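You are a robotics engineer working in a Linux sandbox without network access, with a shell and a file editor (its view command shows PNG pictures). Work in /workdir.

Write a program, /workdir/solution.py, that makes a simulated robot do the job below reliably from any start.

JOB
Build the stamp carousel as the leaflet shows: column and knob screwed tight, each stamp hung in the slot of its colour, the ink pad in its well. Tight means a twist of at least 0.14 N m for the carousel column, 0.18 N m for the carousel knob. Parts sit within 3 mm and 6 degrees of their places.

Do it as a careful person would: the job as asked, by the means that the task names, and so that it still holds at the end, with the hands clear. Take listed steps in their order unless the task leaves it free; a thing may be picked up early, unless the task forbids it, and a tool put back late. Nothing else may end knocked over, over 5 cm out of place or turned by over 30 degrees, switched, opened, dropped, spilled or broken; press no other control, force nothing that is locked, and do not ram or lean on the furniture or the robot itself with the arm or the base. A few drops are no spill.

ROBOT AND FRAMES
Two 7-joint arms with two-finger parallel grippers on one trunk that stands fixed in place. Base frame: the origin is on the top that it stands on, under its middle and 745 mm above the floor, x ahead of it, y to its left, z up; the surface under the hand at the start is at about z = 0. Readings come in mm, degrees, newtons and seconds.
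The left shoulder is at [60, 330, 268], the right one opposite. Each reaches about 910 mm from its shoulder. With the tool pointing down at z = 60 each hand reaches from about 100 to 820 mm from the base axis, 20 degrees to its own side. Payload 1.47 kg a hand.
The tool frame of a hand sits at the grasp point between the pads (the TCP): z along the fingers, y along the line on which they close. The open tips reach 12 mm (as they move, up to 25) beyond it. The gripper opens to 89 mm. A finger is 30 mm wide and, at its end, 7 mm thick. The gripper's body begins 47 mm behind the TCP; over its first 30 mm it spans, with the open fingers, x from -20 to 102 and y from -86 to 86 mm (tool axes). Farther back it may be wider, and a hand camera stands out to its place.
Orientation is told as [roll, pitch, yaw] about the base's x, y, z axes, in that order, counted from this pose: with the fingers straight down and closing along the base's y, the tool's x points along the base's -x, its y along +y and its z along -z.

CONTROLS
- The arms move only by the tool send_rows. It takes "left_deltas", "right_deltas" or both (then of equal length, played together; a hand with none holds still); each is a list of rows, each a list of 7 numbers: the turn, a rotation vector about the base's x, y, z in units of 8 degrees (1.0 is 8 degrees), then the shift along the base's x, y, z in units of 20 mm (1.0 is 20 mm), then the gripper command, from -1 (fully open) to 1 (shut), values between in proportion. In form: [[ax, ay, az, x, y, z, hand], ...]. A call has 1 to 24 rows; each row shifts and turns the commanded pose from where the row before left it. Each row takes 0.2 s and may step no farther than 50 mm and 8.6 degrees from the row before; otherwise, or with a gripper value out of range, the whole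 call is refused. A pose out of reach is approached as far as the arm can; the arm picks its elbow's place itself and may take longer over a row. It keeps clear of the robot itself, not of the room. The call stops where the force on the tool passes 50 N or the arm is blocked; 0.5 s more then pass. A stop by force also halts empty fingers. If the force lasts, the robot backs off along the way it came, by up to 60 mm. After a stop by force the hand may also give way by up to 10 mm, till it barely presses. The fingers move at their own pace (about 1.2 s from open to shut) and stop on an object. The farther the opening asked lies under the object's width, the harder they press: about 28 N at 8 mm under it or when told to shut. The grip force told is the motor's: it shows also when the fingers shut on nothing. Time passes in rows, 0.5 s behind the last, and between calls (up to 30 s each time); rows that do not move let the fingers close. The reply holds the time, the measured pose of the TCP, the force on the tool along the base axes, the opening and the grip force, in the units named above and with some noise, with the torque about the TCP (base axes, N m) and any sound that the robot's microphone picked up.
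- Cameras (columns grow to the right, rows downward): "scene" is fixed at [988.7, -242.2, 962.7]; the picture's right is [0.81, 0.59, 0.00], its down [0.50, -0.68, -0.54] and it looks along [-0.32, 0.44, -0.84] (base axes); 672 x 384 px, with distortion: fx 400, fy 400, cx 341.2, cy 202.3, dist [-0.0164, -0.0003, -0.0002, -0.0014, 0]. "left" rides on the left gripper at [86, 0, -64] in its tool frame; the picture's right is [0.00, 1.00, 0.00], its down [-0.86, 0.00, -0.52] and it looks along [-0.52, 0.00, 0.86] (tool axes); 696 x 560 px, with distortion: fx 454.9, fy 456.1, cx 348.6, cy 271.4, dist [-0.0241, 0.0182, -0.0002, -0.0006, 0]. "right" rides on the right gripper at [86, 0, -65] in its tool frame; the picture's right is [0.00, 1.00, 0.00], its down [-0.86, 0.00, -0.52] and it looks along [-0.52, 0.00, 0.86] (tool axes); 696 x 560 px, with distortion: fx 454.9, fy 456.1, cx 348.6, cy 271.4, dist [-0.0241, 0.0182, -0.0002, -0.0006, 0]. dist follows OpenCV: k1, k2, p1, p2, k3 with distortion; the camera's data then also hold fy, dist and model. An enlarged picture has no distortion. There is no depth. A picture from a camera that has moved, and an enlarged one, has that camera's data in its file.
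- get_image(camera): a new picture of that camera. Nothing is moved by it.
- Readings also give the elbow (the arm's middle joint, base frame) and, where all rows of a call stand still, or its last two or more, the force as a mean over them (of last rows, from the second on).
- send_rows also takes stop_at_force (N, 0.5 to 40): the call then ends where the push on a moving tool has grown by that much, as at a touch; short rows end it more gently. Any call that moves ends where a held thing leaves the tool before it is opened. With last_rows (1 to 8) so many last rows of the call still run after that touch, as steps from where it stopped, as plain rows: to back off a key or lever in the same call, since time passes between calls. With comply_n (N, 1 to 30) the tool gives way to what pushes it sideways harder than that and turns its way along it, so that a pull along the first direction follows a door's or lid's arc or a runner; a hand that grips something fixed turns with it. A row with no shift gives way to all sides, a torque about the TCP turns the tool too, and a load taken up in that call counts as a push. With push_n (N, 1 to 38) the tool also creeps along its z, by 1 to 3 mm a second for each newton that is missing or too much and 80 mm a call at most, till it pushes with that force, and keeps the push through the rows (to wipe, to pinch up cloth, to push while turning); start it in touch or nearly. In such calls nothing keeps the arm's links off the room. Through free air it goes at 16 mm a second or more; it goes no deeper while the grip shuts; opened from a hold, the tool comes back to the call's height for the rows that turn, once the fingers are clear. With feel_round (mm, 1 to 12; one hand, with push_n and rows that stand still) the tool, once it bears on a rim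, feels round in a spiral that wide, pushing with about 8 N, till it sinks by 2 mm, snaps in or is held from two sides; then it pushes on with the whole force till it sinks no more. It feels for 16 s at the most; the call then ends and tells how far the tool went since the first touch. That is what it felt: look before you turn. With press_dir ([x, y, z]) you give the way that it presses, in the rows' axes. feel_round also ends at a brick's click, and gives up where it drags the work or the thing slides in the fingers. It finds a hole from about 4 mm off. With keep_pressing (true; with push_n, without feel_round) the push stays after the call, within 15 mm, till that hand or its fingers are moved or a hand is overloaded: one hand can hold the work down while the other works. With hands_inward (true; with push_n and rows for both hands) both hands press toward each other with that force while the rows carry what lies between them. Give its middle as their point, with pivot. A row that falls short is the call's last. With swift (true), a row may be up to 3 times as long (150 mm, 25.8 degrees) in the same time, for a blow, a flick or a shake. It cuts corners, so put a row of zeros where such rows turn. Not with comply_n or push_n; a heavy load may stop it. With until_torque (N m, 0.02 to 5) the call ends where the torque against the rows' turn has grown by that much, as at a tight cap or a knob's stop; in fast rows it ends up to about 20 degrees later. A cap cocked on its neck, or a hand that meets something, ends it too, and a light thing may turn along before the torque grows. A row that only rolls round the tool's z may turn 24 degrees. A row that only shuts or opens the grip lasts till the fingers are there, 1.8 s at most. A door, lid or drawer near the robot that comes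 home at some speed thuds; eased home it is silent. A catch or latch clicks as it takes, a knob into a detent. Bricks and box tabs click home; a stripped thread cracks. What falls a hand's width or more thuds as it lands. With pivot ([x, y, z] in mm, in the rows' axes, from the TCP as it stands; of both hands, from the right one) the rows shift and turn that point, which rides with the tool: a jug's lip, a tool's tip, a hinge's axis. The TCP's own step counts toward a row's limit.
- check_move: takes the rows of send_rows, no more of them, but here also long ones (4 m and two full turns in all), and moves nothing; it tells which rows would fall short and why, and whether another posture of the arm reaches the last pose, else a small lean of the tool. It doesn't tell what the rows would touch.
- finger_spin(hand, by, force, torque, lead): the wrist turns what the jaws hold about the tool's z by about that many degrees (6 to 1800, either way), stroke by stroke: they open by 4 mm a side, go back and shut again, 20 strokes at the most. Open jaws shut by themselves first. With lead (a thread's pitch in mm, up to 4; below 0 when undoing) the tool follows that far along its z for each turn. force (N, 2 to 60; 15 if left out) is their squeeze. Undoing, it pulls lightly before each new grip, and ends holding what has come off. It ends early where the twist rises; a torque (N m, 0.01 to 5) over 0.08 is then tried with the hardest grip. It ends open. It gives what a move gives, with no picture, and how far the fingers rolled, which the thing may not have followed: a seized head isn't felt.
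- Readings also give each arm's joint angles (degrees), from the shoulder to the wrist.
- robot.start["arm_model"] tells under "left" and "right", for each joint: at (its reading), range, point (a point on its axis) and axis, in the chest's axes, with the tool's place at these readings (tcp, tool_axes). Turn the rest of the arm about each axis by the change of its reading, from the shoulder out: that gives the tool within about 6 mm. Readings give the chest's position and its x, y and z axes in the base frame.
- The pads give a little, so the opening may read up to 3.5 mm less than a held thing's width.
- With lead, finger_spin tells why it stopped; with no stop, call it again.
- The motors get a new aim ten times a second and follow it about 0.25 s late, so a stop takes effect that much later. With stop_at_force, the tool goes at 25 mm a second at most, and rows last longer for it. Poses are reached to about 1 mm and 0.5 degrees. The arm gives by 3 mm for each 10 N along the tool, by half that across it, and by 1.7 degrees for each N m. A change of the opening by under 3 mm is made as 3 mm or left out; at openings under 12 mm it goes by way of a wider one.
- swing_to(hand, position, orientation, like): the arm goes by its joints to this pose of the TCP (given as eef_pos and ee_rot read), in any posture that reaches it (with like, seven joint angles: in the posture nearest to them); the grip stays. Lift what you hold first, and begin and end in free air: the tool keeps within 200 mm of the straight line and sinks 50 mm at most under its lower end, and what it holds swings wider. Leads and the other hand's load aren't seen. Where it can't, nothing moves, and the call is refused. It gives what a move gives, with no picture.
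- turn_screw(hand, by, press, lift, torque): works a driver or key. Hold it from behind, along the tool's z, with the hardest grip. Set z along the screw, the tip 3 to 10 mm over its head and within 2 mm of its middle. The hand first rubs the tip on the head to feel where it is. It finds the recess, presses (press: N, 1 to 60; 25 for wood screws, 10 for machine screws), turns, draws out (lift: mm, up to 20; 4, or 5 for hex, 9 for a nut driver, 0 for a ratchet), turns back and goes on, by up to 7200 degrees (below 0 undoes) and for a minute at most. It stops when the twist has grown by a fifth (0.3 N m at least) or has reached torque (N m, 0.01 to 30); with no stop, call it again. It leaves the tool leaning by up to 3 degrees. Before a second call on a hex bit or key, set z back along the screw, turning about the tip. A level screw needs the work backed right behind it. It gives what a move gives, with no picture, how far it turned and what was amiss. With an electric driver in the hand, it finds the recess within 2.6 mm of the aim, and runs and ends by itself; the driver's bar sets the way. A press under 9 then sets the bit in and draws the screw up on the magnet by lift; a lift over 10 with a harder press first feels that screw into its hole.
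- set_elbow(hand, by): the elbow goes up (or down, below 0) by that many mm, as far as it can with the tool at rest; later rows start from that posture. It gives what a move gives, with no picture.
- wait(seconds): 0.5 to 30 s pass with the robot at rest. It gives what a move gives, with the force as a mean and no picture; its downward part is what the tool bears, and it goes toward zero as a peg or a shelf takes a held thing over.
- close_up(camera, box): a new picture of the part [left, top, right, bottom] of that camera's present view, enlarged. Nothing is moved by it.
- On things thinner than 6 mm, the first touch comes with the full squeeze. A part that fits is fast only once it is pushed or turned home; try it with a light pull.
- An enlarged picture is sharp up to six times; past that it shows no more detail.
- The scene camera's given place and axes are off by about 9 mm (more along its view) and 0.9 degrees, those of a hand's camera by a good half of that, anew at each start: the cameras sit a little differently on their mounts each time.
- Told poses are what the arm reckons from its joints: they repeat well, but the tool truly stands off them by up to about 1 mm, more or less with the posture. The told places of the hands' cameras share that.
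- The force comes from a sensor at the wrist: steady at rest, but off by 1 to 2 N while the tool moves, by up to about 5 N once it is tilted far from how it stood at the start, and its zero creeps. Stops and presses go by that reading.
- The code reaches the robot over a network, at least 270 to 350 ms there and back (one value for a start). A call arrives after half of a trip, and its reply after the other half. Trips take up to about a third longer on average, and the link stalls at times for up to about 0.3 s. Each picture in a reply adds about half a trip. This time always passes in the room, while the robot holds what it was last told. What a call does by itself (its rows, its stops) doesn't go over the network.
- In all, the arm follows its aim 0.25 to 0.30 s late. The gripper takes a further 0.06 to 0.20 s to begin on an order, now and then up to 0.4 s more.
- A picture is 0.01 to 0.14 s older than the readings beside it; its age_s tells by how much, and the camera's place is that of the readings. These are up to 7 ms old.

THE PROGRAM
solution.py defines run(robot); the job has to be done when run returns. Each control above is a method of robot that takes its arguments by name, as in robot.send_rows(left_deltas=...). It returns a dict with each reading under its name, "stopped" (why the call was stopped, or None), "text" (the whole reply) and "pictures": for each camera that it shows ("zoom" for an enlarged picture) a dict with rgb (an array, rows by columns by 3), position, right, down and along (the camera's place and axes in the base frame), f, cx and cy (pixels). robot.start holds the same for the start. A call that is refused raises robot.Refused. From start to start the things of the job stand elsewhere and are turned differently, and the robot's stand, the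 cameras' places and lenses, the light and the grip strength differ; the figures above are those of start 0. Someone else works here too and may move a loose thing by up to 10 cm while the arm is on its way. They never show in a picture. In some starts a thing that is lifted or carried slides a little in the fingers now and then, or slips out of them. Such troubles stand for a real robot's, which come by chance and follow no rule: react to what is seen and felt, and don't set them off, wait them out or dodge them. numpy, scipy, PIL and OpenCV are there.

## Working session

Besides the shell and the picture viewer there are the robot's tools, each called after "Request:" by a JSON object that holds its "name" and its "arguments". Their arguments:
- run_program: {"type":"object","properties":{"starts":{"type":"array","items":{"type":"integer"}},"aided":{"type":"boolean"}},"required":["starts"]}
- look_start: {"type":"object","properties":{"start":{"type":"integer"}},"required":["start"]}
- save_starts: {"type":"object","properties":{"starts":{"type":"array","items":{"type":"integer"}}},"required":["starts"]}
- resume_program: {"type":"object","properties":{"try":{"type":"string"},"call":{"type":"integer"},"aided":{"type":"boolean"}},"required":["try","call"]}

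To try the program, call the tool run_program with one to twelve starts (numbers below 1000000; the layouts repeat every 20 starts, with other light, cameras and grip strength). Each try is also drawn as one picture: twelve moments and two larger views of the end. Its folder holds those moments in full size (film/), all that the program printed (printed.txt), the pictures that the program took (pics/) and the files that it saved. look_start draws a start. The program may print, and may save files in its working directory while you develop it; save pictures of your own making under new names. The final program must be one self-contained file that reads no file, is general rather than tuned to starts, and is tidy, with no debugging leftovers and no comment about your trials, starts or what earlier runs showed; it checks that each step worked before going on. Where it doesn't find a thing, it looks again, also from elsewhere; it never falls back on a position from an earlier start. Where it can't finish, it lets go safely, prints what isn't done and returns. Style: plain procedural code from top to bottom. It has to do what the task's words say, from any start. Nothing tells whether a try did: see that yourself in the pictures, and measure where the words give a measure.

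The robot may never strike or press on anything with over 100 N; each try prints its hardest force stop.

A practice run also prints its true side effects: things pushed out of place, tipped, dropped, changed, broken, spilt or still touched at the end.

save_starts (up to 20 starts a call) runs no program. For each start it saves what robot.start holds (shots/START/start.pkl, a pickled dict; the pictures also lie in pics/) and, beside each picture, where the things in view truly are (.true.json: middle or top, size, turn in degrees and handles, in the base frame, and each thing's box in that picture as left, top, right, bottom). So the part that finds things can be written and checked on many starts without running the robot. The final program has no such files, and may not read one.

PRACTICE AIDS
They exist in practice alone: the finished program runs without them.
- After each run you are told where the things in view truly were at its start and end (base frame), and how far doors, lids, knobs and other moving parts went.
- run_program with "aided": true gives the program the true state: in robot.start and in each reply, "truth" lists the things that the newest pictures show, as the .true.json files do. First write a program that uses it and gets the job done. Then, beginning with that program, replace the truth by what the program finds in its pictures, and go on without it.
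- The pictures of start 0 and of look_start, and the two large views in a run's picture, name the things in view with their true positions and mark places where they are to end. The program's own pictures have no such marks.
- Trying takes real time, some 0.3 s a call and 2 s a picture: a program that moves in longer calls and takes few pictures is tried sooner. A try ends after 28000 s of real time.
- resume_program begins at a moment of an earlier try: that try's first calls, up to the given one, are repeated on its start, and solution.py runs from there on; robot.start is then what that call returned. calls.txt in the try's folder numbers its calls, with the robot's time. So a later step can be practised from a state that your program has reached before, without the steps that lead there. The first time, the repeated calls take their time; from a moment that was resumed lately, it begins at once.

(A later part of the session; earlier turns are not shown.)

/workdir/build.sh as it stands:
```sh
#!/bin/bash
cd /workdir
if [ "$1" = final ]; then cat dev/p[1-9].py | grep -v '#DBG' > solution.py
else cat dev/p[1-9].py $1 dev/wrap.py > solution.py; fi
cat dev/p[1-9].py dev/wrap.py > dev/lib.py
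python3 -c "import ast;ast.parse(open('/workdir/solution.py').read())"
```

Request:
{"name": "run_program", "arguments": {"starts": [1,2,5,8,11,15], "aided": true}}

```text
start 1: the program ran to its end; ended at 900 s after 380 calls; force stops 0; side effects: none; picture: runs/025_start1/film.png
truly, at the start (base frame, mm): stamp carousel base middle [551.0, 239.0, 16.0], turned -112.0 degrees; bearing ring middle [590.0, 20.0, 21.0], turned 0.0 degrees; red office stamp middle [647.0, 710.0, 30.0], turned -154.0 degrees; orange office stamp middle [580.0, 534.0, 38.0], turned 9.0 degrees; yellow office stamp middle [546.0, 467.0, 38.0], turned 179.0 degrees; green office stamp middle [648.0, 546.0, 38.0], turned -55.0 degrees; teal office stamp middle [442.0, 528.0, 38.0], turned -84.0 degrees; blue office stamp middle [558.0, 732.0, 13.0], turned 1.0 degrees; purple office stamp middle [591.0, 611.0, 38.0], turned 78.0 degrees; pink office stamp middle [744.0, 573.0, 13.0], turned 106.0 degrees; slotted wheel middle [484.0, -109.0, 22.0], turned 15.0 degrees; spacer sleeve middle [510.0, 20.0, 16.0], turned 0.0 degrees; clip dish middle [657.0, -47.0, 15.0], turned -173.0 degrees; blue ink pad tin middle [426.0, 652.0, 18.0], turned 153.0 degrees; carousel column middle [435.0, 20.0, 67.0], turned 0.0 degrees; carousel knob middle [715.0, -147.0, 16.0], turned -106.0 degrees
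truly, at the end (base frame, mm): stamp carousel base middle [551.0, 239.0, 16.0], turned -112.0 degrees; red office stamp middle [647.0, 710.0, 30.0], turned -154.0 degrees; orange office stamp middle [580.0, 534.0, 38.0], turned 9.0 degrees; yellow office stamp middle [546.0, 467.0, 38.0], turned 178.0 degrees; green office stamp middle [648.0, 546.0, 38.0], turned -56.0 degrees; teal office stamp middle [442.0, 528.0, 38.0], turned -85.0 degrees; blue office stamp middle [558.0, 732.0, 13.0], turned 1.0 degrees; purple office stamp middle [591.0, 611.0, 38.0], turned 78.0 degrees; pink office stamp middle [744.0, 573.0, 13.0], turned 106.0 degrees; slotted wheel middle [568.0, 281.0, 90.0], turned -112.0 degrees; clip dish middle [568.0, 281.0, 128.0], turned 133.0 degrees; blue ink pad tin middle [472.0, 757.0, 25.0], turned -40.0 degrees; carousel column middle [567.0, 281.0, 78.0], turned 37.0 degrees; carousel knob middle [715.0, -147.0, 16.0], turned -106.0 degrees; stamp board middle [540.0, 555.0, 4.0], turned 90.0 degrees; stamp carousel leaflet middle [266.0, 238.0, 133.0], turned 88.0 degrees
dish 1
pad 90
sleeve 90
pad: the hands cannot get at the pad
pad: the hands cannot get at the pad
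pad: the hands cannot get at the pad
pad: the hands cannot get at the pad
pad: the hands cannot get at the pad
pad: the hands cannot get at the pad
pad failed

start 2: the program ran to its end; ended at 1150 s after 446 calls; force stops 0; side effects: none; picture: runs/025_start2/film.png
truly, at the start (base frame, mm): stamp carousel base middle [553.0, 268.0, 16.0], turned 10.0 degrees; bearing ring middle [590.0, 20.0, 21.0], turned 0.0 degrees; red office stamp middle [577.0, 532.0, 38.0], turned -155.0 degrees; orange office stamp middle [705.0, 608.0, 30.0], turned 177.0 degrees; yellow office stamp middle [749.0, 525.0, 13.0], turned -89.0 degrees; green office stamp middle [437.0, 592.0, 38.0], turned -56.0 degrees; teal office stamp middle [451.0, 466.0, 38.0], turned 59.0 degrees; blue office stamp middle [584.0, 483.0, 38.0], turned -172.0 degrees; purple office stamp middle [603.0, 726.0, 13.0], turned -167.0 degrees; pink office stamp middle [711.0, 690.0, 30.0], turned -21.0 degrees; slotted wheel middle [472.0, -103.0, 22.0], turned 100.0 degrees; spacer sleeve middle [587.0, -223.0, 8.0], turned 64.0 degrees; clip dish middle [701.0, -114.0, 13.0], turned -167.0 degrees; blue ink pad tin middle [487.0, 672.0, 18.0], turned 110.0 degrees; carousel column middle [435.0, 20.0, 67.0], turned 0.0 degrees; carousel knob middle [603.0, -101.0, 24.0], turned -169.0 degrees
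truly, at the end (base frame, mm): stamp carousel base middle [554.0, 269.0, 16.0], turned 10.0 degrees; red office stamp middle [577.0, 532.0, 38.0], turned -155.0 degrees; orange office stamp middle [705.0, 608.0, 30.0], turned 177.0 degrees; yellow office stamp middle [749.0, 525.0, 13.0], turned -89.0 degrees; green office stamp middle [437.0, 592.0, 38.0], turned -56.0 degrees; teal office stamp middle [451.0, 466.0, 38.0], turned 59.0 degrees; blue office stamp middle [584.0, 483.0, 38.0], turned -172.0 degrees; purple office stamp middle [603.0, 726.0, 13.0], turned -167.0 degrees; pink office stamp middle [711.0, 690.0, 30.0], turned -21.0 degrees; slotted wheel middle [509.0, 261.0, 90.0], turned 9.0 degrees; clip dish middle [509.0, 261.0, 128.0], turned -97.0 degrees; blue ink pad tin middle [641.0, 264.0, 22.0], turned -170.0 degrees; carousel column middle [509.0, 261.0, 78.0], turned 35.0 degrees; carousel knob middle [603.0, -101.0, 24.0], turned -169.0 degrees; stamp board middle [540.0, 555.0, 4.0], turned 90.0 degrees; stamp carousel leaflet middle [259.0, 251.0, 133.0], turned 86.0 degrees
dish 94
pad 0
sleeve 90
sleeve: the fingers did not get hold of the sleeve
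sleeve: the fingers did not get hold of the sleeve
sleeve: the fingers did not get hold of the sleeve

start 5: the program ran to its end; ended at 995 s after 398 calls; force stops 0; side effects: none; picture: runs/025_start5/film.png
truly, at the start (base frame, mm): stamp carousel base middle [512.0, 271.0, 16.0], turned -105.0 degrees; bearing ring middle [590.0, 20.0, 21.0], turned 0.0 degrees; red office stamp middle [712.0, 626.0, 30.0], turned -52.0 degrees; orange office stamp middle [539.0, 735.0, 13.0], turned 6.0 degrees; yellow office stamp middle [744.0, 570.0, 13.0], turned -105.0 degrees; green office stamp middle [483.0, 647.0, 38.0], turned -99.0 degrees; teal office stamp middle [598.0, 712.0, 30.0], turned 10.0 degrees; blue office stamp middle [470.0, 475.0, 38.0], turned -64.0 degrees; purple office stamp middle [416.0, 658.0, 38.0], turned 138.0 degrees; pink office stamp middle [598.0, 503.0, 38.0], turned 128.0 degrees; slotted wheel middle [492.0, -186.0, 22.0], turned 84.0 degrees; spacer sleeve middle [631.0, -43.0, 16.0], turned 42.0 degrees; clip dish middle [709.0, -149.0, 12.0], turned 29.0 degrees; blue ink pad tin middle [480.0, 555.0, 18.0], turned -164.0 degrees; carousel column middle [435.0, 20.0, 67.0], turned 0.0 degrees; carousel knob middle [718.0, -59.0, 16.0], turned 40.0 degrees
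truly, at the end (base frame, mm): stamp carousel base middle [512.0, 271.0, 16.0], turned -105.0 degrees; red office stamp middle [712.0, 626.0, 30.0], turned -52.0 degrees; orange office stamp middle [539.0, 735.0, 13.0], turned 6.0 degrees; yellow office stamp middle [744.0, 570.0, 13.0], turned -105.0 degrees; green office stamp middle [483.0, 647.0, 38.0], turned -99.0 degrees; teal office stamp middle [598.0, 712.0, 30.0], turned 10.0 degrees; blue office stamp middle [470.0, 475.0, 38.0], turned -64.0 degrees; purple office stamp middle [416.0, 658.0, 38.0], turned 137.0 degrees; pink office stamp middle [598.0, 503.0, 38.0], turned 128.0 degrees; slotted wheel middle [524.0, 315.0, 90.0], turned -105.0 degrees; clip dish middle [523.0, 314.0, 128.0], turned -52.0 degrees; blue ink pad tin middle [472.0, 195.0, 22.0], turned 75.0 degrees; carousel column middle [524.0, 315.0, 78.0], turned 48.0 degrees; carousel knob middle [718.0, -59.0, 16.0], turned 40.0 degrees; stamp board middle [540.0, 555.0, 4.0], turned 90.0 degrees; stamp carousel leaflet middle [259.0, 255.0, 133.0], turned 86.0 degrees
dish 87
pad 0
sleeve 0

start 8: the program ran to its end; ended at 862 s after 337 calls; force stops 0; side effects: none; picture: runs/025_start8/film.png
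truly, at the start (base frame, mm): stamp carousel base middle [615.0, 214.0, 16.0], turned -15.0 degrees; bearing ring middle [590.0, 20.0, 21.0], turned 0.0 degrees; red office stamp middle [512.0, 626.0, 38.0], turned -95.0 degrees; orange office stamp middle [626.0, 599.0, 38.0], turned -144.0 degrees; yellow office stamp middle [427.0, 490.0, 38.0], turned 14.0 degrees; green office stamp middle [636.0, 536.0, 38.0], turned -115.0 degrees; teal office stamp middle [412.0, 543.0, 38.0], turned 1.0 degrees; blue office stamp middle [520.0, 544.0, 38.0], turned -133.0 degrees; purple office stamp middle [733.0, 504.0, 13.0], turned 102.0 degrees; pink office stamp middle [528.0, 746.0, 13.0], turned -10.0 degrees; slotted wheel middle [475.0, -176.0, 22.0], turned -97.0 degrees; spacer sleeve middle [638.0, -29.0, 16.0], turned 72.0 degrees; clip dish middle [629.0, -86.0, 15.0], turned 91.0 degrees; blue ink pad tin middle [718.0, 633.0, 14.0], turned -164.0 degrees; carousel column middle [435.0, 20.0, 67.0], turned 0.0 degrees; carousel knob middle [686.0, -69.0, 24.0], turned 5.0 degrees
truly, at the end (base frame, mm): stamp carousel base middle [615.0, 214.0, 16.0], turned -15.0 degrees; red office stamp middle [512.0, 626.0, 38.0], turned -95.0 degrees; orange office stamp middle [626.0, 599.0, 38.0], turned -144.0 degrees; yellow office stamp middle [427.0, 490.0, 38.0], turned 14.0 degrees; green office stamp middle [636.0, 536.0, 38.0], turned -115.0 degrees; teal office stamp middle [412.0, 543.0, 38.0], turned 1.0 degrees; blue office stamp middle [520.0, 544.0, 38.0], turned -133.0 degrees; purple office stamp middle [733.0, 504.0, 13.0], turned 102.0 degrees; pink office stamp middle [528.0, 746.0, 13.0], turned -10.0 degrees; slotted wheel middle [572.0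, 226.0, 90.0], turned -14.0 degrees; clip dish middle [571.0, 226.0, 128.0], turned 176.0 degrees; blue ink pad tin middle [691.0, 173.0, 22.0], turned 165.0 degrees; carousel column middle [571.0, 226.0, 78.0], turned 33.0 degrees; carousel knob middle [686.0, -69.0, 24.0], turned 5.0 degrees; stamp board middle [531.0, 565.0, 4.0], turned 86.0 degrees; stamp carousel leaflet middle [260.0, 245.0, 133.0], turned 90.0 degrees
dish 180
pad 7
sleeve 0

start 11: the program ran to its end; ended at 1480 s after 581 calls; force stops 0; side effects: none; picture: runs/025_start11/film.png
truly, at the start (base frame, mm): stamp carousel base middle [596.0, 206.0, 16.0], turned -166.0 degrees; bearing ring middle [590.0, 20.0, 21.0], turned 0.0 degrees; red office stamp middle [576.0, 503.0, 38.0], turned 27.0 degrees; orange office stamp middle [749.0, 573.0, 13.0], turned 106.0 degrees; yellow office stamp middle [547.0, 713.0, 30.0], turned -31.0 degrees; green office stamp middle [513.0, 573.0, 38.0], turned -26.0 degrees; teal office stamp middle [401.0, 473.0, 38.0], turned 9.0 degrees; blue office stamp middle [452.0, 528.0, 38.0], turned -124.0 degrees; purple office stamp middle [587.0, 599.0, 38.0], turned -50.0 degrees; pink office stamp middle [523.0, 644.0, 38.0], turned -78.0 degrees; slotted wheel middle [477.0, -181.0, 22.0], turned -62.0 degrees; spacer sleeve middle [510.0, 20.0, 16.0], turned 0.0 degrees; clip dish middle [638.0, -130.0, 15.0], turned 166.0 degrees; blue ink pad tin middle [669.0, 705.0, 14.0], turned -81.0 degrees; carousel column middle [435.0, 20.0, 67.0], turned 0.0 degrees; carousel knob middle [676.0, -64.0, 24.0], turned -27.0 degrees
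truly, at the end (base frame, mm): stamp carousel base middle [596.0, 206.0, 16.0], turned -166.0 degrees; red office stamp middle [576.0, 503.0, 38.0], turned 27.0 degrees; orange office stamp middle [749.0, 573.0, 13.0], turned 106.0 degrees; yellow office stamp middle [547.0, 713.0, 30.0], turned -31.0 degrees; green office stamp middle [513.0, 573.0, 38.0], turned -26.0 degrees; teal office stamp middle [401.0, 473.0, 38.0], turned 9.0 degrees; blue office stamp middle [452.0, 528.0, 38.0], turned -124.0 degrees; purple office stamp middle [587.0, 599.0, 38.0], turned -49.0 degrees; pink office stamp middle [523.0, 644.0, 38.0], turned -78.0 degrees; slotted wheel middle [640.0, 216.0, 90.0], turned -166.0 degrees; clip dish middle [640.0, 217.0, 128.0], turned -56.0 degrees; blue ink pad tin middle [594.0, 372.0, 25.0], turned -39.0 degrees; carousel column middle [640.0, 217.0, 78.0], turned 42.0 degrees; carousel knob middle [676.0, -64.0, 24.0], turned -27.0 degrees; stamp board middle [540.0, 555.0, 4.0], turned 90.0 degrees; stamp carousel leaflet middle [261.0, 257.0, 133.0], turned 88.0 degrees
dish 0
pad 90
sleeve 0
pad: the pad is nowhere to be seen
pad: the pad is nowhere to be seen
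pad: the pad is nowhere to be seen
pad: the pad is nowhere to be seen
pad: the pad is nowhere to be seen
pad: the pad is nowhere to be seen
pad failed

start 15: the program ran to its end; ended at 324 s after 78 calls; force stops 0; side effects: none; picture: runs/025_start15/film.png
truly, at the start (base frame, mm): stamp carousel base middle [617.0, 227.0, 16.0], turned -112.0 degrees; bearing ring middle [590.0, 20.0, 21.0], turned 0.0 degrees; red office stamp middle [711.0, 617.0, 30.0], turned -121.0 degrees; orange office stamp middle [700.0, 695.0, 30.0], turned -110.0 degrees; yellow office stamp middle [512.0, 663.0, 38.0], turned -145.0 degrees; green office stamp middle [666.0, 468.0, 38.0], turned 110.0 degrees; teal office stamp middle [500.0, 568.0, 38.0], turned -106.0 degrees; blue office stamp middle [585.0, 557.0, 38.0], turned 150.0 degrees; purple office stamp middle [712.0, 560.0, 30.0], turned 38.0 degrees; pink office stamp middle [416.0, 649.0, 38.0], turned 174.0 degrees; slotted wheel middle [489.0, -148.0, 22.0], turned 18.0 degrees; spacer sleeve middle [482.0, -8.0, 16.0], turned 179.0 degrees; clip dish middle [635.0, -120.0, 15.0], turned 79.0 degrees; blue ink pad tin middle [408.0, 580.0, 18.0], turned -92.0 degrees; carousel column middle [435.0, 20.0, 67.0], turned 0.0 degrees; carousel knob middle [714.0, -74.0, 16.0], turned -127.0 degrees
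truly, at the end (base frame, mm): stamp carousel base middle [617.0, 227.0, 16.0], turned -112.0 degrees; bearing ring middle [590.0, 20.0, 21.0], turned 0.0 degrees; red office stamp middle [711.0, 617.0, 30.0], turned -121.0 degrees; orange office stamp middle [700.0, 695.0, 30.0], turned -110.0 degrees; yellow office stamp middle [512.0, 663.0, 38.0], turned -145.0 degrees; green office stamp middle [666.0, 468.0, 38.0], turned 110.0 degrees; teal office stamp middle [500.0, 568.0, 38.0], turned -106.0 degrees; blue office stamp middle [585.0, 557.0, 38.0], turned 150.0 degrees; purple office stamp middle [712.0, 560.0, 30.0], turned 38.0 degrees; pink office stamp middle [416.0, 649.0, 38.0], turned 174.0 degrees; slotted wheel middle [489.0, -148.0, 22.0], turned 18.0 degrees; spacer sleeve middle [482.0, -8.0, 16.0], turned 179.0 degrees; clip dish middle [621.0, -35.0, 37.0], turned -170.0 degrees; blue ink pad tin middle [408.0, 580.0, 18.0], turned -92.0 degrees; carousel column middle [435.0, 20.0, 67.0], turned 0.0 degrees; carousel knob middle [714.0, -74.0, 16.0], turned -127.0 degrees
dish 90
, 0.0)); state["doubtful"].add(name); locate(name)
                                                                                       ~~~~~~^^^^^^
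  File "solution.py", line 1077, in locate
    raise Trouble(f"the {name} is nowhere to be seen")
<run_path>.Trouble: the dish is nowhere to be seen
```

```bash
cd /workdir && cat lg.sh sm.sh && for s in 1 2 5 8 11 15; do echo "=== $s"; grep -E "TUMBLED|DEV TROUBLE|dev plan|TROUBLE| plan (dish|pad|sleeve)|missed" runs/025_start$s/out.txt | cut -c1-190; done
```

```text
#!/bin/bash
# lg.sh RUN from to [extra-exclude]
awk -v a=$2 -v b=$3 '$1+0>=a && $1+0<=b' runs/$1/out.txt | grep -v -E "  at |torque grew|changed by as much${4:+|$4}" | sed 's/ stamp//g' | cut -c1-${W:-210}
#!/bin/bash
# sm.sh RUNNO : troubles and oddities of all starts of a run
for d in runs/$1_start*; do echo "== $(basename $d) $(tail -1 $d/out.txt | cut -c1-60)"; grep -E "TROUBLE|CRASH|leant|heard|Error|missed" $d/out.txt | sed 's/; the commanded pose is now the measured one//; s/ stamp//g; s/   >> send_rows//; s/stopped in row//' | cut -c1-110 | head -${2:-12}; done
=== 1
33 77s dev plan dish 90 [right 55 5.01]
50 145s dev plan dish 180 [right -35 3.70]
53 156s dev plan dish 180 None
53 156s plan dish direct left [0 14 58 4] 12 3.29 [430.0 -201.5 29.9] [61.06 [0.5 6.1 -0.0]]
71 200s dev plan dish 180 None
71 200s plan dish direct left [0 14 58 4] 0 1.46 [530.5 630.5 34.3] [-45.00 [0.6 0.2 -0.0]]
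89 239s dev plan dish 180 None
89 239s plan dish direct left [0 14 58 4] 0 1.05 [495.8 598.4 34.0] [-165.00 [0.3 0.0 -0.0]]
104 266s TUMBLED dish <dish [640.1 475.3 9.4] t1.0>-36 y-138.9> T[640.0, 476.0, 15.0] y-140.0 t0
108 285s dev plan pad 90 [left -35 6.08]
123 318s dev plan pad 180 None
123 318s TUMBLED pad <pad [466.9 762.8 28.6] t90.0>-40 y-128.3> T[472.0, 757.0, 25.0] y-40.0 t87
142 370s dev plan sleeve 90 [left 55 6.40]
160 411s TUMBLED sleeve <sleeve [413.1 635.0 20.5] t90.1>-20 y69.8> T[423.0, 635.0, 17.0] y70.0 t90
262 639s plan sleeve direct left [0 16 20 5] 45 4.30 [411.3 640.1 37.6] [159.97 [-15.4 -42.3 0.0]]
280 674s plan dish direct left [0 14 58 4] 0 2.07 [640.1 476.8 32.7] [-105.00 [0.0 0.0 -0.0]]
298 706s TROUBLE the hands cannot get at the pad
313 738s TROUBLE the hands cannot get at the pad
329 782s TROUBLE the hands cannot get at the pad
345 818s TROUBLE the hands cannot get at the pad
362 860s TROUBLE the hands cannot get at the pad
377 893s TROUBLE the hands cannot get at the pad
=== 2
33 80s dev plan dish 90 [right 55 6.07]
50 147s dev plan dish 180 [left -35 2.27]
58 171s DEV TROUBLE dish there is no place to set the dish down
68 196s dev plan dish 180 [right -35 2.55]
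71 208s dev plan dish 180 [left 35 3.05]
74 222s dev plan dish 180 None
74 222s TUMBLED dish <dish [794.2 236.1 32.0] t94.1>-0 y-142.0> T[571.0, 120.0, 28.0] y170.0 t90
78 278s dev plan pad 90 [left -35 4.14]
84 303s dev plan pad 90 [left -35 4.15]
89 318s dev plan pad 90 [left -35 4.11]
94 331s dev plan pad 90 [left -35 4.12]
99 346s dev plan pad 180 None
99 346s plan pad relay left [0 20 77 -2] 0 0.57 [487.1 671.3 36.6] [-70.43 [0.0 0.0 -0.0]]
114 379s plan pad direct left [0 20 77 -2] -12 2.41 [602.8 615.4 37.4] [-139.88 [-7.8 9.3 0.0]]
129 413s dev plan pad 180 None
129 413s plan pad direct left [0 20 77 -2] -12 1.49 [598.4 615.4 37.6] [-59.36 [-10.4 -6.1 0.0]]
144 441s dev plan pad 180 None
144 441s plan pad direct left [0 20 77 -2] -12 1.31 [486.3 777.3 29.7] [-60.54 [-10.7 -6.4 0.0]]
160 472s dev plan pad 180 None
160 472s plan pad direct left [0 20 77 -2] -12 1.60 [446.9 763.3 29.4] [160.15 [3.9 11.4 -0.0]]
176 504s TUMBLED pad <pad [528.6 783.8 1.2] t0.2>-149 y159.9> T[529.0, 783.0, 10.0] y160.0 t0
182 520s dev plan sleeve 90 [right 55 5.55]
197 555s TUMBLED sleeve <sleeve [568.7 102.5 12.8] t90.0>-80 y-170.0> T[570.0, 96.0, 9.0] y-170.0 t90
305 792s plan sleeve relay left [0 16 20 5] 0 1.02 [570.7 95.3 27.0] [100.15 [0.0 -0.0 0.0]]
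312 806s missed 43.30 False 33.10
314 809s TROUBLE the fingers did not get hold of the sleeve
316 813s plan sleeve relay left [0 16 20 5] 0 4.02 [570.0 95.4 27.0] [100.43 [0.0 -0.0 0.0]]
323 826s missed 11.80 False 33.80
325 829s TROUBLE the fingers did not get hold of the sleeve
327 834s plan sleeve relay right [0 16 20 5] 15 4.71 [571.1 90.6 29.1] [-80.04 [14.8 2.6 -0.0]]
332 848s plan sleeve relay left [0 16 20 5] 15 2.49 [573.7 90.1 29.1] [-81.76 [14.8 2.1 -0.0]]
340 869s missed 9.32 False 33.80
342 872s TROUBLE the fingers did not get hold of the sleeve
344 876s plan sleeve relay right [0 16 20 5] -35 2.69 [574.4 85.0 30.4] [98.25 [34.6 5.0 -0.0]]
363 918s plan sleeve direct left [0 16 20 5] 45 4.74 [440.2 -59.8 37.5] [60.45 [-39.1 22.2 0.0]]
385 966s plan dish relay left [0 14 58 4] -25 5.42 [567.6 865.1 62.0] [89.59 [25.0 -0.2 0.0]]
391 985s plan dish relay left [0 14 58 4] 0 0.86 [441.2 875.4 47.0] [-90.36 [0.0 -0.0 0.0]]
410 1080s plan dish direct left [0 14 58 4] 0 1.17 [531.8 116.8 24.7] [135.00 [-0.0 0.0 0.0]]
428 1115s plan pad direct left [0 20 77 -2] 0 0.97 [529.4 783.3 30.4] [159.93 [1.8 2.0 -0.0]]
=== 5
31 76s dev plan dish 90 [right -45 5.24]
46 139s dev plan dish 180 [left -45 2.65]
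53 167s dev plan dish 180 [left -35 2.40]
68 268s dev plan dish 180 None
68 268s TUMBLED dish <dish [692.0 -58.2 49.4] t86.6>180 y173.0> T[546.0, -57.0, 37.0] y170.0 t90
78 320s dev plan pad 90 None
78 320s plan pad direct left [0 20 77 -2] 0 7.02 [480.6 554.6 36.6] [-164.39 [-0.0 -0.0 0.0]]
94 355s dev plan pad 90 [left -35 9.03]
98 364s dev plan pad 90 None
98 364s plan pad direct left [0 20 77 -2] 0 0.52 [579.5 589.5 36.6] [-99.49 [0.0 -0.0 0.0]]
114 401s dev plan pad 90 None
114 401s plan pad direct left [0 20 77 -2] 0 0.73 [648.9 159.9 30.2] [159.97 [0.2 0.1 -0.0]]
129 427s dev plan pad 180 None
129 427s plan pad direct left [0 20 77 -2] 0 0.76 [664.7 198.5 29.9] [160.45 [-0.1 0.2 0.0]]
144 454s dev plan pad 180 None
144 454s plan pad direct left [0 20 77 -2] 0 0.81 [672.7 238.5 30.0] [-179.96 [-0.3 -0.2 0.0]]
159 480s dev plan pad 180 None
159 480s plan pad direct left [0 20 77 -2] 0 0.30 [684.9 278.3 29.3] [-180.00 [-0.0 0.2 0.0]]
174 506s dev plan pad 180 None
174 506s plan pad direct left [0 20 77 -2] 0 0.98 [694.0 322.1 30.0] [179.84 [0.2 0.2 -0.0]]
189 533s TUMBLED pad <pad [676.8 130.0 1.1] t0.4>117 y140.3> T[677.0, 129.0, 10.0] y140.0 t0
191 537s dev plan sleeve 90 [left 55 7.30]
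195 565s DEV TROUBLE sleeve the left arm fell short
197 571s dev plan sleeve 90 [left 55 7.11]
204 587s DEV TROUBLE sleeve there is no place to set the sleeve down
213 605s dev plan sleeve 90 None
213 605s plan sleeve direct left [0 16 20 5] 0 1.62 [631.8 464.3 35.3] [105.00 [-0.2 -0.0 0.0]]
229 642s dev plan sleeve 90 None
229 642s plan sleeve direct left [0 16 20 5] 0 0.83 [552.2 621.7 37.3] [180.00 [0.7 0.2 -0.0]]
244 671s TUMBLED sleeve <sleeve [620.1 591.8 9.1] t0.0>-160 y-173.3> T[620.0, 592.0, 16.0] y-129.0 t0
345 894s plan sleeve direct left [0 16 20 5] 0 0.56 [621.7 588.7 28.0] [-135.00 [0.0 0.0 -0.0]]
361 926s plan dish direct left [0 14 58 4] 0 0.69 [569.7 -20.7 32.7] [90.00 [0.0 -0.0 0.0]]
380 960s plan pad direct left [0 20 77 -2] 0 1.32 [676.9 127.9 28.6] [140.20 [0.0 -0.0 0.0]]
=== 8
34 81s dev plan dish 90 [right 55 5.99]
50 147s dev plan dish 180 [left -45 2.65]
70 197s TUMBLED dish <dish [540.1 -54.0 25.7] t179.7>77 y-47.0> T[539.0, -54.0, 15.0] y-135.0 t180
79 263s dev plan pad 90 None
79 263s plan pad relay left [0 20 77 -2] 25 5.18 [713.0 631.7 32.1] [-164.88 [7.0 -17.0 0.0]]
86 284s DEV TROUBLE pad the pad slipped out of the fingers
88 288s TUMBLED pad <pad [716.2 633.8 4.3] t6.8>-3 y-164.3> T[715.0, 631.0, 14.0] y-161.0 t7
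90 292s dev plan sleeve 90 [right 0 1.92]
98 312s DEV TROUBLE sleeve there is no place to set the sleeve down
107 328s dev plan sleeve 90 [right 55 8.62]
115 346s missed 14.80 False 33.70
117 349s DEV TROUBLE sleeve the fingers did not get hold of the sleeve
119 354s dev plan sleeve 90 [right 55 11.40]
122 366s dev plan sleeve 90 [left 0 6.49]
131 388s DEV TROUBLE sleeve there is no place to set the sleeve down
140 407s TUMBLED sleeve <sleeve [532.4 471.6 9.0] t0.4>77 y-85.0> T[533.0, 471.0, 16.0] y36.0 t0
242 632s plan sleeve direct left [0 16 20 5] 0 0.86 [532.8 470.7 36.0] [-105.00 [-0.0 -0.0 0.0]]
261 682s plan dish relay right [0 14 58 4] 55 3.80 [535.6 -48.4 34.1] [120.00 [-47.6 -27.5 0.0]]
279 730s plan dish relay left [0 14 58 4] -45 1.86 [488.0 -129.1 50.5] [-99.84 [-44.3 7.7 0.0]]
287 753s plan dish direct left [0 14 58 4] 0 1.75 [475.0 -182.1 25.9] [134.97 [-2.5 0.2 0.0]]
304 796s plan pad relay left [0 20 77 -2] 25 4.64 [710.3 628.4 33.2] [-161.90 [8.9 -15.8 0.0]]
319 828s plan pad direct left [0 20 77 -2] 0 1.10 [697.3 370.9 30.1] [119.94 [0.1 -0.3 0.0]]
=== 11
33 82s dev plan dish 90 [right 55 5.15]
50 152s dev plan dish 180 [left -45 2.95]
53 163s dev plan dish 180 None
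53 163s plan dish direct left [0 14 58 4] 0 3.45 [539.2 -14.4 32.7] [165.00 [0.0 -0.0 0.0]]
69 211s dev plan dish 180 None
69 211s plan dish direct left [0 14 58 4] 0 0.55 [502.5 -50.8 34.1] [90.00 [0.1 -0.1 0.0]]
84 240s dev plan dish 180 None
84 240s plan dish direct left [0 14 58 4] 0 0.63 [542.0 -58.3 34.0] [-165.00 [0.1 -0.0 0.0]]
99 272s TUMBLED dish <dish [463.1 -41.6 9.3] t0.5>170 y-114.6> T[463.0, -41.0, 15.0] y-124.0 t0
101 275s dev plan pad 90 None
101 275s plan pad relay left [0 20 51 -2] 25 6.85 [659.0 706.3 36.4] [-168.93 [-4.7 -26.0 0.0]]
116 310s plan pad direct left [0 20 77 -2] 0 1.10 [444.2 744.5 29.5] [-109.72 [0.2 -0.1 0.0]]
132 342s dev plan pad 90 None
132 342s plan pad direct left [0 20 77 -2] 0 1.05 [442.2 760.2 30.0] [-140.23 [-0.2 -0.0 0.0]]
147 371s dev plan pad 90 None
147 371s plan pad direct left [0 20 77 -2] 0 0.54 [534.0 360.4 30.2] [139.69 [0.2 0.3 -0.0]]
162 399s dev plan pad 90 [left -35 3.58]
178 437s dev plan pad 180 None
178 437s TUMBLED pad <pad [499.3 376.3 26.0] t90.0>-120 y-81.8> T[496.0, 370.0, 25.0] y60.0 t87
192 484s dev plan sleeve 90 [left 0 1.95]
199 501s DEV TROUBLE sleeve there is no place to set the sleeve down
208 520s dev plan sleeve 90 None
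208 520s plan sleeve direct left [0 16 20 5] 0 0.69 [629.2 465.0 36.9] [120.00 [0.0 0.0 -0.0]]
223 551s dev plan sleeve 90 None
223 551s plan sleeve direct left [0 16 20 5] 0 1.17 [633.7 553.6 36.9] [165.00 [-0.0 -0.0 0.0]]
238 580s dev plan sleeve 90 [left 55 6.39]
246 598s DEV TROUBLE sleeve there is no place to set the sleeve down
255 615s TUMBLED sleeve <sleeve [665.5 482.2 9.2] t0.3>-81 y53.4> T[665.0, 483.0, 16.0] y57.0 t0
369 925s plan sleeve direct left [0 16 20 5] 0 0.75 [665.4 482.6 36.0] [180.00 [0.0 0.0 -0.0]]
386 959s plan dish direct left [0 14 58 4] 0 0.68 [462.4 -40.8 32.7] [105.00 [-0.0 0.0 0.0]]
402 990s plan pad relay left [0 20 77 -2] 0 0.47 [496.9 370.1 39.5] [-120.50 [0.0 -0.0 0.0]]
417 1025s plan pad relay left [0 20 77 -2] -35 2.51 [586.7 377.2 37.3] [-39.91 [-22.4 -26.9 0.0]]
444 1107s TROUBLE the pad is nowhere to be seen
470 1180s TROUBLE the pad is nowhere to be seen
497 1253s TROUBLE the pad is nowhere to be seen
524 1323s TROUBLE the pad is nowhere to be seen
551 1398s TROUBLE the pad is nowhere to be seen
578 1471s TROUBLE the pad is nowhere to be seen
=== 15
34 79s dev plan dish 90 [right 55 5.13]
51 146s dev plan dish 180 None
51 146s TUMBLED dish <dish [619.1 -29.2 37.7] t89.9>-80 y-170.0> T[621.0, -35.0, 37.0] y-170.0 t90
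```

```bash
cd /workdir && ./build.sh
df -h /workdir | tail -1; ls runs | tail -3; du -sh runs
```

```text
/dev/vda        252G  3.2G   78G   4% /
025_start2
025_start5
025_start8
1.4G	runs
```

Request:
{"name": "run_program", "arguments": {"starts": [100,101,102,104,105,107,108,112,116,119,114,103], "aided": true}}

```text
start 100: the simulator could not run this start; take another

start 101: the program ran to its end; ended at 1212 s after 510 calls; force stops 0; side effects: none; picture: runs/026_start101/film.png
truly, at the start (base frame, mm): stamp carousel base middle [551.0, 239.0, 16.0], turned -112.0 degrees; bearing ring middle [590.0, 20.0, 21.0], turned 0.0 degrees; red office stamp middle [647.0, 710.0, 30.0], turned -154.0 degrees; orange office stamp middle [580.0, 534.0, 38.0], turned 9.0 degrees; yellow office stamp middle [546.0, 467.0, 38.0], turned 179.0 degrees; green office stamp middle [648.0, 546.0, 38.0], turned -55.0 degrees; teal office stamp middle [442.0, 528.0, 38.0], turned -84.0 degrees; blue office stamp middle [558.0, 732.0, 13.0], turned 1.0 degrees; purple office stamp middle [591.0, 611.0, 38.0], turned 78.0 degrees; pink office stamp middle [744.0, 573.0, 13.0], turned 106.0 degrees; slotted wheel middle [484.0, -109.0, 22.0], turned 15.0 degrees; spacer sleeve middle [510.0, 20.0, 16.0], turned 0.0 degrees; clip dish middle [657.0, -47.0, 15.0], turned -173.0 degrees; blue ink pad tin middle [426.0, 652.0, 18.0], turned 153.0 degrees; carousel column middle [435.0, 20.0, 67.0], turned 0.0 degrees; carousel knob middle [715.0, -147.0, 16.0], turned -106.0 degrees
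truly, at the end (base frame, mm): stamp carousel base middle [551.0, 240.0, 16.0], turned -112.0 degrees; red office stamp middle [515.0, 303.0, 73.0], turned 152.0 degrees; orange office stamp middle [513.0, 258.0, 73.0], turned 16.0 degrees; yellow office stamp middle [546.0, 229.0, 73.0], turned -143.0 degrees; green office stamp middle [591.0, 228.0, 73.0], turned -139.0 degrees; teal office stamp middle [622.0, 260.0, 73.0], turned -138.0 degrees; blue office stamp middle [622.0, 304.0, 73.0], turned 39.0 degrees; purple office stamp middle [589.0, 336.0, 73.0], turned 147.0 degrees; pink office stamp middle [546.0, 333.0, 73.0], turned -177.0 degrees; slotted wheel middle [568.0, 281.0, 90.0], turned -112.0 degrees; clip dish middle [568.0, 281.0, 128.0], turned -168.0 degrees; blue ink pad tin middle [501.0, 169.0, 22.0], turned 68.0 degrees; carousel knob middle [567.0, 281.0, 141.0], turned 138.0 degrees; stamp board middle [540.0, 555.0, 4.0], turned 90.0 degrees; stamp carousel leaflet middle [266.0, 238.0, 133.0], turned 88.0 degrees; yellow t-shirt middle [229.0, 674.0, 30.0], its own corners (two of the hem, then the upper outer ends) [[247.0, 771.0, 6.0], [305.0, 621.0, 7.0], [265.0, 631.0, 6.0], [185.0, 754.0, 9.0]], the middle of its top edge [222.0, 646.0, 8.0], 22% lying open
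The carousel is built.

start 102: the program ran to its end; ended at 204 s after 67 calls; force stops 0; side effects: none; picture: runs/026_start102/film.png
truly, at the start (base frame, mm): stamp carousel base middle [553.0, 268.0, 16.0], turned 10.0 degrees; bearing ring middle [590.0, 20.0, 21.0], turned 0.0 degrees; red office stamp middle [577.0, 532.0, 38.0], turned -155.0 degrees; orange office stamp middle [705.0, 608.0, 30.0], turned 177.0 degrees; yellow office stamp middle [749.0, 525.0, 13.0], turned -89.0 degrees; green office stamp middle [437.0, 592.0, 38.0], turned -56.0 degrees; teal office stamp middle [451.0, 466.0, 38.0], turned 59.0 degrees; blue office stamp middle [584.0, 483.0, 38.0], turned -172.0 degrees; purple office stamp middle [603.0, 726.0, 13.0], turned -167.0 degrees; pink office stamp middle [711.0, 690.0, 30.0], turned -21.0 degrees; slotted wheel middle [472.0, -103.0, 22.0], turned 100.0 degrees; spacer sleeve middle [587.0, -223.0, 8.0], turned 64.0 degrees; clip dish middle [701.0, -114.0, 13.0], turned -167.0 degrees; blue ink pad tin middle [487.0, 672.0, 18.0], turned 110.0 degrees; carousel column middle [435.0, 20.0, 67.0], turned 0.0 degrees; carousel knob middle [603.0, -101.0, 24.0], turned -169.0 degrees
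truly, at the end (base frame, mm): stamp carousel base middle [553.0, 268.0, 16.0], turned 10.0 degrees; bearing ring middle [590.0, 20.0, 21.0], turned 0.0 degrees; red office stamp middle [577.0, 532.0, 38.0], turned -155.0 degrees; orange office stamp middle [705.0, 608.0, 30.0], turned 177.0 degrees; yellow office stamp middle [749.0, 525.0, 13.0], turned -89.0 degrees; green office stamp middle [437.0, 592.0, 38.0], turned -56.0 degrees; teal office stamp middle [451.0, 466.0, 38.0], turned 59.0 degrees; blue office stamp middle [584.0, 483.0, 38.0], turned -172.0 degrees; purple office stamp middle [603.0, 726.0, 13.0], turned -167.0 degrees; pink office stamp middle [711.0, 690.0, 30.0], turned -21.0 degrees; slotted wheel middle [472.0, -103.0, 22.0], turned 100.0 degrees; spacer sleeve middle [587.0, -223.0, 8.0], turned 64.0 degrees; clip dish middle [701.0, -114.0, 13.0], turned -167.0 degrees; blue ink pad tin middle [487.0, 672.0, 18.0], turned 110.0 degrees; carousel column middle [435.0, 20.0, 67.0], turned 0.0 degrees; carousel knob middle [603.0, -101.0, 24.0], turned -169.0 degrees
Stopped: the base is nowhere to be seen
Not done: column, ring, wheel, sleeve, dish, knob, yellow stamp, green stamp, teal stamp, blue stamp, purple stamp, pink stamp, red stamp, orange stamp, pad.

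start 104: the program ran to its end; ended at 1237 s after 510 calls; force stops 0; side effects: none; picture: runs/026_start104/film.png
truly, at the start (base frame, mm): stamp carousel base middle [595.0, 227.0, 16.0], turned -93.0 degrees; bearing ring middle [590.0, 20.0, 21.0], turned 0.0 degrees; red office stamp middle [537.0, 714.0, 30.0], turned -34.0 degrees; orange office stamp middle [421.0, 469.0, 38.0], turned 17.0 degrees; yellow office stamp middle [674.0, 649.0, 38.0], turned -101.0 degrees; green office stamp middle [484.0, 486.0, 38.0], turned 90.0 degrees; teal office stamp middle [584.0, 556.0, 38.0], turned -173.0 degrees; blue office stamp middle [745.0, 481.0, 13.0], turned 93.0 degrees; purple office stamp middle [639.0, 508.0, 38.0], turned -9.0 degrees; pink office stamp middle [422.0, 646.0, 38.0], turned 178.0 degrees; slotted wheel middle [491.0, -135.0, 22.0], turned -12.0 degrees; spacer sleeve middle [426.0, -17.0, 16.0], turned 72.0 degrees; clip dish middle [651.0, -71.0, 15.0], turned 72.0 degrees; blue ink pad tin middle [408.0, 549.0, 18.0], turned -9.0 degrees; carousel column middle [435.0, 20.0, 67.0], turned 0.0 degrees; carousel knob middle [684.0, -242.0, 16.0], turned -42.0 degrees
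truly, at the end (base frame, mm): stamp carousel base middle [594.0, 227.0, 16.0], turned -93.0 degrees; red office stamp middle [541.0, 276.0, 73.0], turned -83.0 degrees; orange office stamp middle [554.0, 235.0, 73.0], turned 43.0 degrees; yellow office stamp middle [593.0, 213.0, 73.0], turned -43.0 degrees; green office stamp middle [636.0, 227.0, 73.0], turned 27.0 degrees; teal office stamp middle [653.0, 266.0, 73.0], turned -162.0 degrees; blue office stamp middle [641.0, 310.0, 73.0], turned -155.0 degrees; purple office stamp middle [602.0, 329.0, 73.0], turned 61.0 degrees; pink office stamp middle [560.0, 316.0, 73.0], turned 82.0 degrees; slotted wheel middle [597.0, 272.0, 90.0], turned -95.0 degrees; clip dish middle [597.0, 272.0, 128.0], turned 95.0 degrees; blue ink pad tin middle [570.0, 144.0, 22.0], turned -93.0 degrees; carousel knob middle [597.0, 272.0, 141.0], turned -45.0 degrees; stamp board middle [540.0, 555.0, 4.0], turned 90.0 degrees; stamp carousel leaflet middle [264.0, 245.0, 133.0], turned 90.0 degrees; yellow t-shirt middle [229.0, 674.0, 30.0], its own corners (two of the hem, then the upper outer ends) [[247.0, 771.0, 6.0], [305.0, 621.0, 7.0], [265.0, 631.0, 6.0], [185.0, 754.0, 9.0]], the middle of its top edge [222.0, 646.0, 8.0], 22% lying open
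The carousel is built.

start 105: the program ran to its end; ended at 1231 s after 520 calls; force stops 0; side effects: none; picture: runs/026_start105/film.png
truly, at the start (base frame, mm): stamp carousel base middle [512.0, 271.0, 16.0], turned -105.0 degrees; bearing ring middle [590.0, 20.0, 21.0], turned 0.0 degrees; red office stamp middle [712.0, 626.0, 30.0], turned -52.0 degrees; orange office stamp middle [539.0, 735.0, 13.0], turned 6.0 degrees; yellow office stamp middle [744.0, 570.0, 13.0], turned -105.0 degrees; green office stamp middle [483.0, 647.0, 38.0], turned -99.0 degrees; teal office stamp middle [598.0, 712.0, 30.0], turned 10.0 degrees; blue office stamp middle [470.0, 475.0, 38.0], turned -64.0 degrees; purple office stamp middle [416.0, 658.0, 38.0], turned 138.0 degrees; pink office stamp middle [598.0, 503.0, 38.0], turned 128.0 degrees; slotted wheel middle [492.0, -186.0, 22.0], turned 84.0 degrees; spacer sleeve middle [631.0, -43.0, 16.0], turned 42.0 degrees; clip dish middle [709.0, -149.0, 12.0], turned 29.0 degrees; blue ink pad tin middle [480.0, 555.0, 18.0], turned -164.0 degrees; carousel column middle [435.0, 20.0, 67.0], turned 0.0 degrees; carousel knob middle [718.0, -59.0, 16.0], turned 40.0 degrees
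truly, at the end (base frame, mm): stamp carousel base middle [512.0, 271.0, 16.0], turned -105.0 degrees; red office stamp middle [469.0, 331.0, 73.0], turned -82.0 degrees; orange office stamp middle [475.0, 287.0, 73.0], turned 159.0 degrees; yellow office stamp middle [509.0, 261.0, 73.0], turned -42.0 degrees; green office stamp middle [553.0, 265.0, 73.0], turned 110.0 degrees; teal office stamp middle [578.0, 299.0, 73.0], turned -36.0 degrees; blue office stamp middle [574.0, 345.0, 73.0], turned -50.0 degrees; purple office stamp middle [538.0, 371.0, 73.0], turned -149.0 degrees; pink office stamp middle [496.0, 364.0, 73.0], turned 54.0 degrees; slotted wheel middle [524.0, 315.0, 90.0], turned -105.0 degrees; clip dish middle [524.0, 316.0, 128.0], turned -4.0 degrees; blue ink pad tin middle [472.0, 194.0, 22.0], turned 75.0 degrees; carousel knob middle [524.0, 315.0, 141.0], turned 80.0 degrees; stamp board middle [540.0, 555.0, 4.0], turned 90.0 degrees; stamp carousel leaflet middle [259.0, 255.0, 133.0], turned 86.0 degrees; yellow t-shirt middle [229.0, 674.0, 30.0], its own corners (two of the hem, then the upper outer ends) [[247.0, 771.0, 6.0], [305.0, 621.0, 7.0], [265.0, 631.0, 6.0], [185.0, 754.0, 9.0]], the middle of its top edge [222.0, 646.0, 8.0], 22% lying open
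The carousel is built.

start 107: the simulator could not run this start; take another

start 108: the program ran to its end; ended at 1151 s after 503 calls; force stops 0; side effects: none; picture: runs/026_start108/film.png
truly, at the start (base frame, mm): stamp carousel base middle [615.0, 214.0, 16.0], turned -15.0 degrees; bearing ring middle [590.0, 20.0, 21.0], turned 0.0 degrees; red office stamp middle [512.0, 626.0, 38.0], turned -95.0 degrees; orange office stamp middle [626.0, 599.0, 38.0], turned -144.0 degrees; yellow office stamp middle [427.0, 490.0, 38.0], turned 14.0 degrees; green office stamp middle [636.0, 536.0, 38.0], turned -115.0 degrees; teal office stamp middle [412.0, 543.0, 38.0], turned 1.0 degrees; blue office stamp middle [520.0, 544.0, 38.0], turned -133.0 degrees; purple office stamp middle [733.0, 504.0, 13.0], turned 102.0 degrees; pink office stamp middle [528.0, 746.0, 13.0], turned -10.0 degrees; slotted wheel middle [475.0, -176.0, 22.0], turned -97.0 degrees; spacer sleeve middle [638.0, -29.0, 16.0], turned 72.0 degrees; clip dish middle [629.0, -86.0, 15.0], turned 91.0 degrees; blue ink pad tin middle [718.0, 633.0, 14.0], turned -164.0 degrees; carousel column middle [435.0, 20.0, 67.0], turned 0.0 degrees; carousel knob middle [686.0, -69.0, 24.0], turned 5.0 degrees
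truly, at the end (base frame, mm): stamp carousel base middle [615.0, 214.0, 16.0], turned -15.0 degrees; red office stamp middle [556.0, 170.0, 73.0], turned 130.0 degrees; orange office stamp middle [599.0, 174.0, 73.0], turned 127.0 degrees; yellow office stamp middle [627.0, 210.0, 73.0], turned -74.0 degrees; green office stamp middle [622.0, 254.0, 73.0], turned -175.0 degrees; teal office stamp middle [587.0, 282.0, 73.0], turned 76.0 degrees; blue office stamp middle [543.0, 275.0, 73.0], turned 107.0 degrees; purple office stamp middle [517.0, 241.0, 73.0], turned -87.0 degrees; pink office stamp middle [522.0, 197.0, 73.0], turned -133.0 degrees; slotted wheel middle [571.0, 226.0, 90.0], turned -16.0 degrees; clip dish middle [571.0, 226.0, 128.0], turned 49.0 degrees; blue ink pad tin middle [691.0, 173.0, 22.0], turned 166.0 degrees; carousel knob middle [571.0, 226.0, 141.0], turned -51.0 degrees; stamp board middle [531.0, 565.0, 4.0], turned 86.0 degrees; stamp carousel leaflet middle [260.0, 245.0, 133.0], turned 90.0 degrees; yellow t-shirt middle [229.0, 674.0, 30.0], its own corners (two of the hem, then the upper outer ends) [[247.0, 771.0, 6.0], [305.0, 621.0, 7.0], [265.0, 631.0, 6.0], [185.0, 754.0, 9.0]], the middle of its top edge [222.0, 646.0, 8.0], 22% lying open
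The carousel is built.

start 112: the simulator could not run this start; take another

start 116: the simulator could not run this start; take another

start 119: the program ran to its end; ended at 1212 s after 505 calls; force stops 0; side effects: none; picture: runs/026_start119/film.png
truly, at the start (base frame, mm): stamp carousel base middle [559.0, 245.0, 16.0], turned -142.0 degrees; bearing ring middle [590.0, 20.0, 21.0], turned 0.0 degrees; red office stamp middle [709.0, 620.0, 30.0], turned 74.0 degrees; orange office stamp middle [715.0, 674.0, 30.0], turned -2.0 degrees; yellow office stamp middle [426.0, 562.0, 38.0], turned 68.0 degrees; green office stamp middle [456.0, 652.0, 38.0], turned 167.0 degrees; teal office stamp middle [556.0, 708.0, 30.0], turned -138.0 degrees; blue office stamp middle [575.0, 576.0, 38.0], turned 133.0 degrees; purple office stamp middle [662.0, 528.0, 38.0], turned 142.0 degrees; pink office stamp middle [714.0, 470.0, 30.0], turned 48.0 degrees; slotted wheel middle [481.0, -174.0, 22.0], turned 80.0 degrees; spacer sleeve middle [510.0, 20.0, 16.0], turned 0.0 degrees; clip dish middle [657.0, -111.0, 15.0], turned -5.0 degrees; blue ink pad tin middle [433.0, 474.0, 18.0], turned -149.0 degrees; carousel column middle [435.0, 20.0, 67.0], turned 0.0 degrees; carousel knob middle [688.0, -47.0, 24.0], turned -178.0 degrees
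truly, at the end (base frame, mm): stamp carousel base middle [559.0, 245.0, 16.0], turned -142.0 degrees; red office stamp middle [558.0, 317.0, 73.0], turned -38.0 degrees; orange office stamp middle [538.0, 277.0, 73.0], turned -39.0 degrees; yellow office stamp middle [551.0, 235.0, 73.0], turned 76.0 degrees; green office stamp middle [590.0, 214.0, 73.0], turned 27.0 degrees; teal office stamp middle [633.0, 227.0, 73.0], turned 141.0 degrees; blue office stamp middle [654.0, 267.0, 73.0], turned 98.0 degrees; purple office stamp middle [641.0, 309.0, 73.0], turned -163.0 degrees; pink office stamp middle [600.0, 329.0, 73.0], turned 119.0 degrees; slotted wheel middle [595.0, 272.0, 90.0], turned -141.0 degrees; clip dish middle [595.0, 272.0, 128.0], turned -48.0 degrees; blue ink pad tin middle [480.0, 209.0, 22.0], turned 38.0 degrees; carousel knob middle [595.0, 272.0, 141.0], turned 121.0 degrees; stamp board middle [533.0, 546.0, 4.0], turned 92.0 degrees; stamp carousel leaflet middle [262.0, 241.0, 133.0], turned 90.0 degrees; yellow t-shirt middle [229.0, 674.0, 30.0], its own corners (two of the hem, then the upper outer ends) [[247.0, 771.0, 6.0], [305.0, 621.0, 7.0], [265.0, 631.0, 6.0], [185.0, 754.0, 9.0]], the middle of its top edge [222.0, 646.0, 8.0], 22% lying open
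pad: the fingers did not get hold of the pad
The carousel is built.

start 114: the simulator could not run this start; take another

start 103: the simulator could not run this start; take another
```

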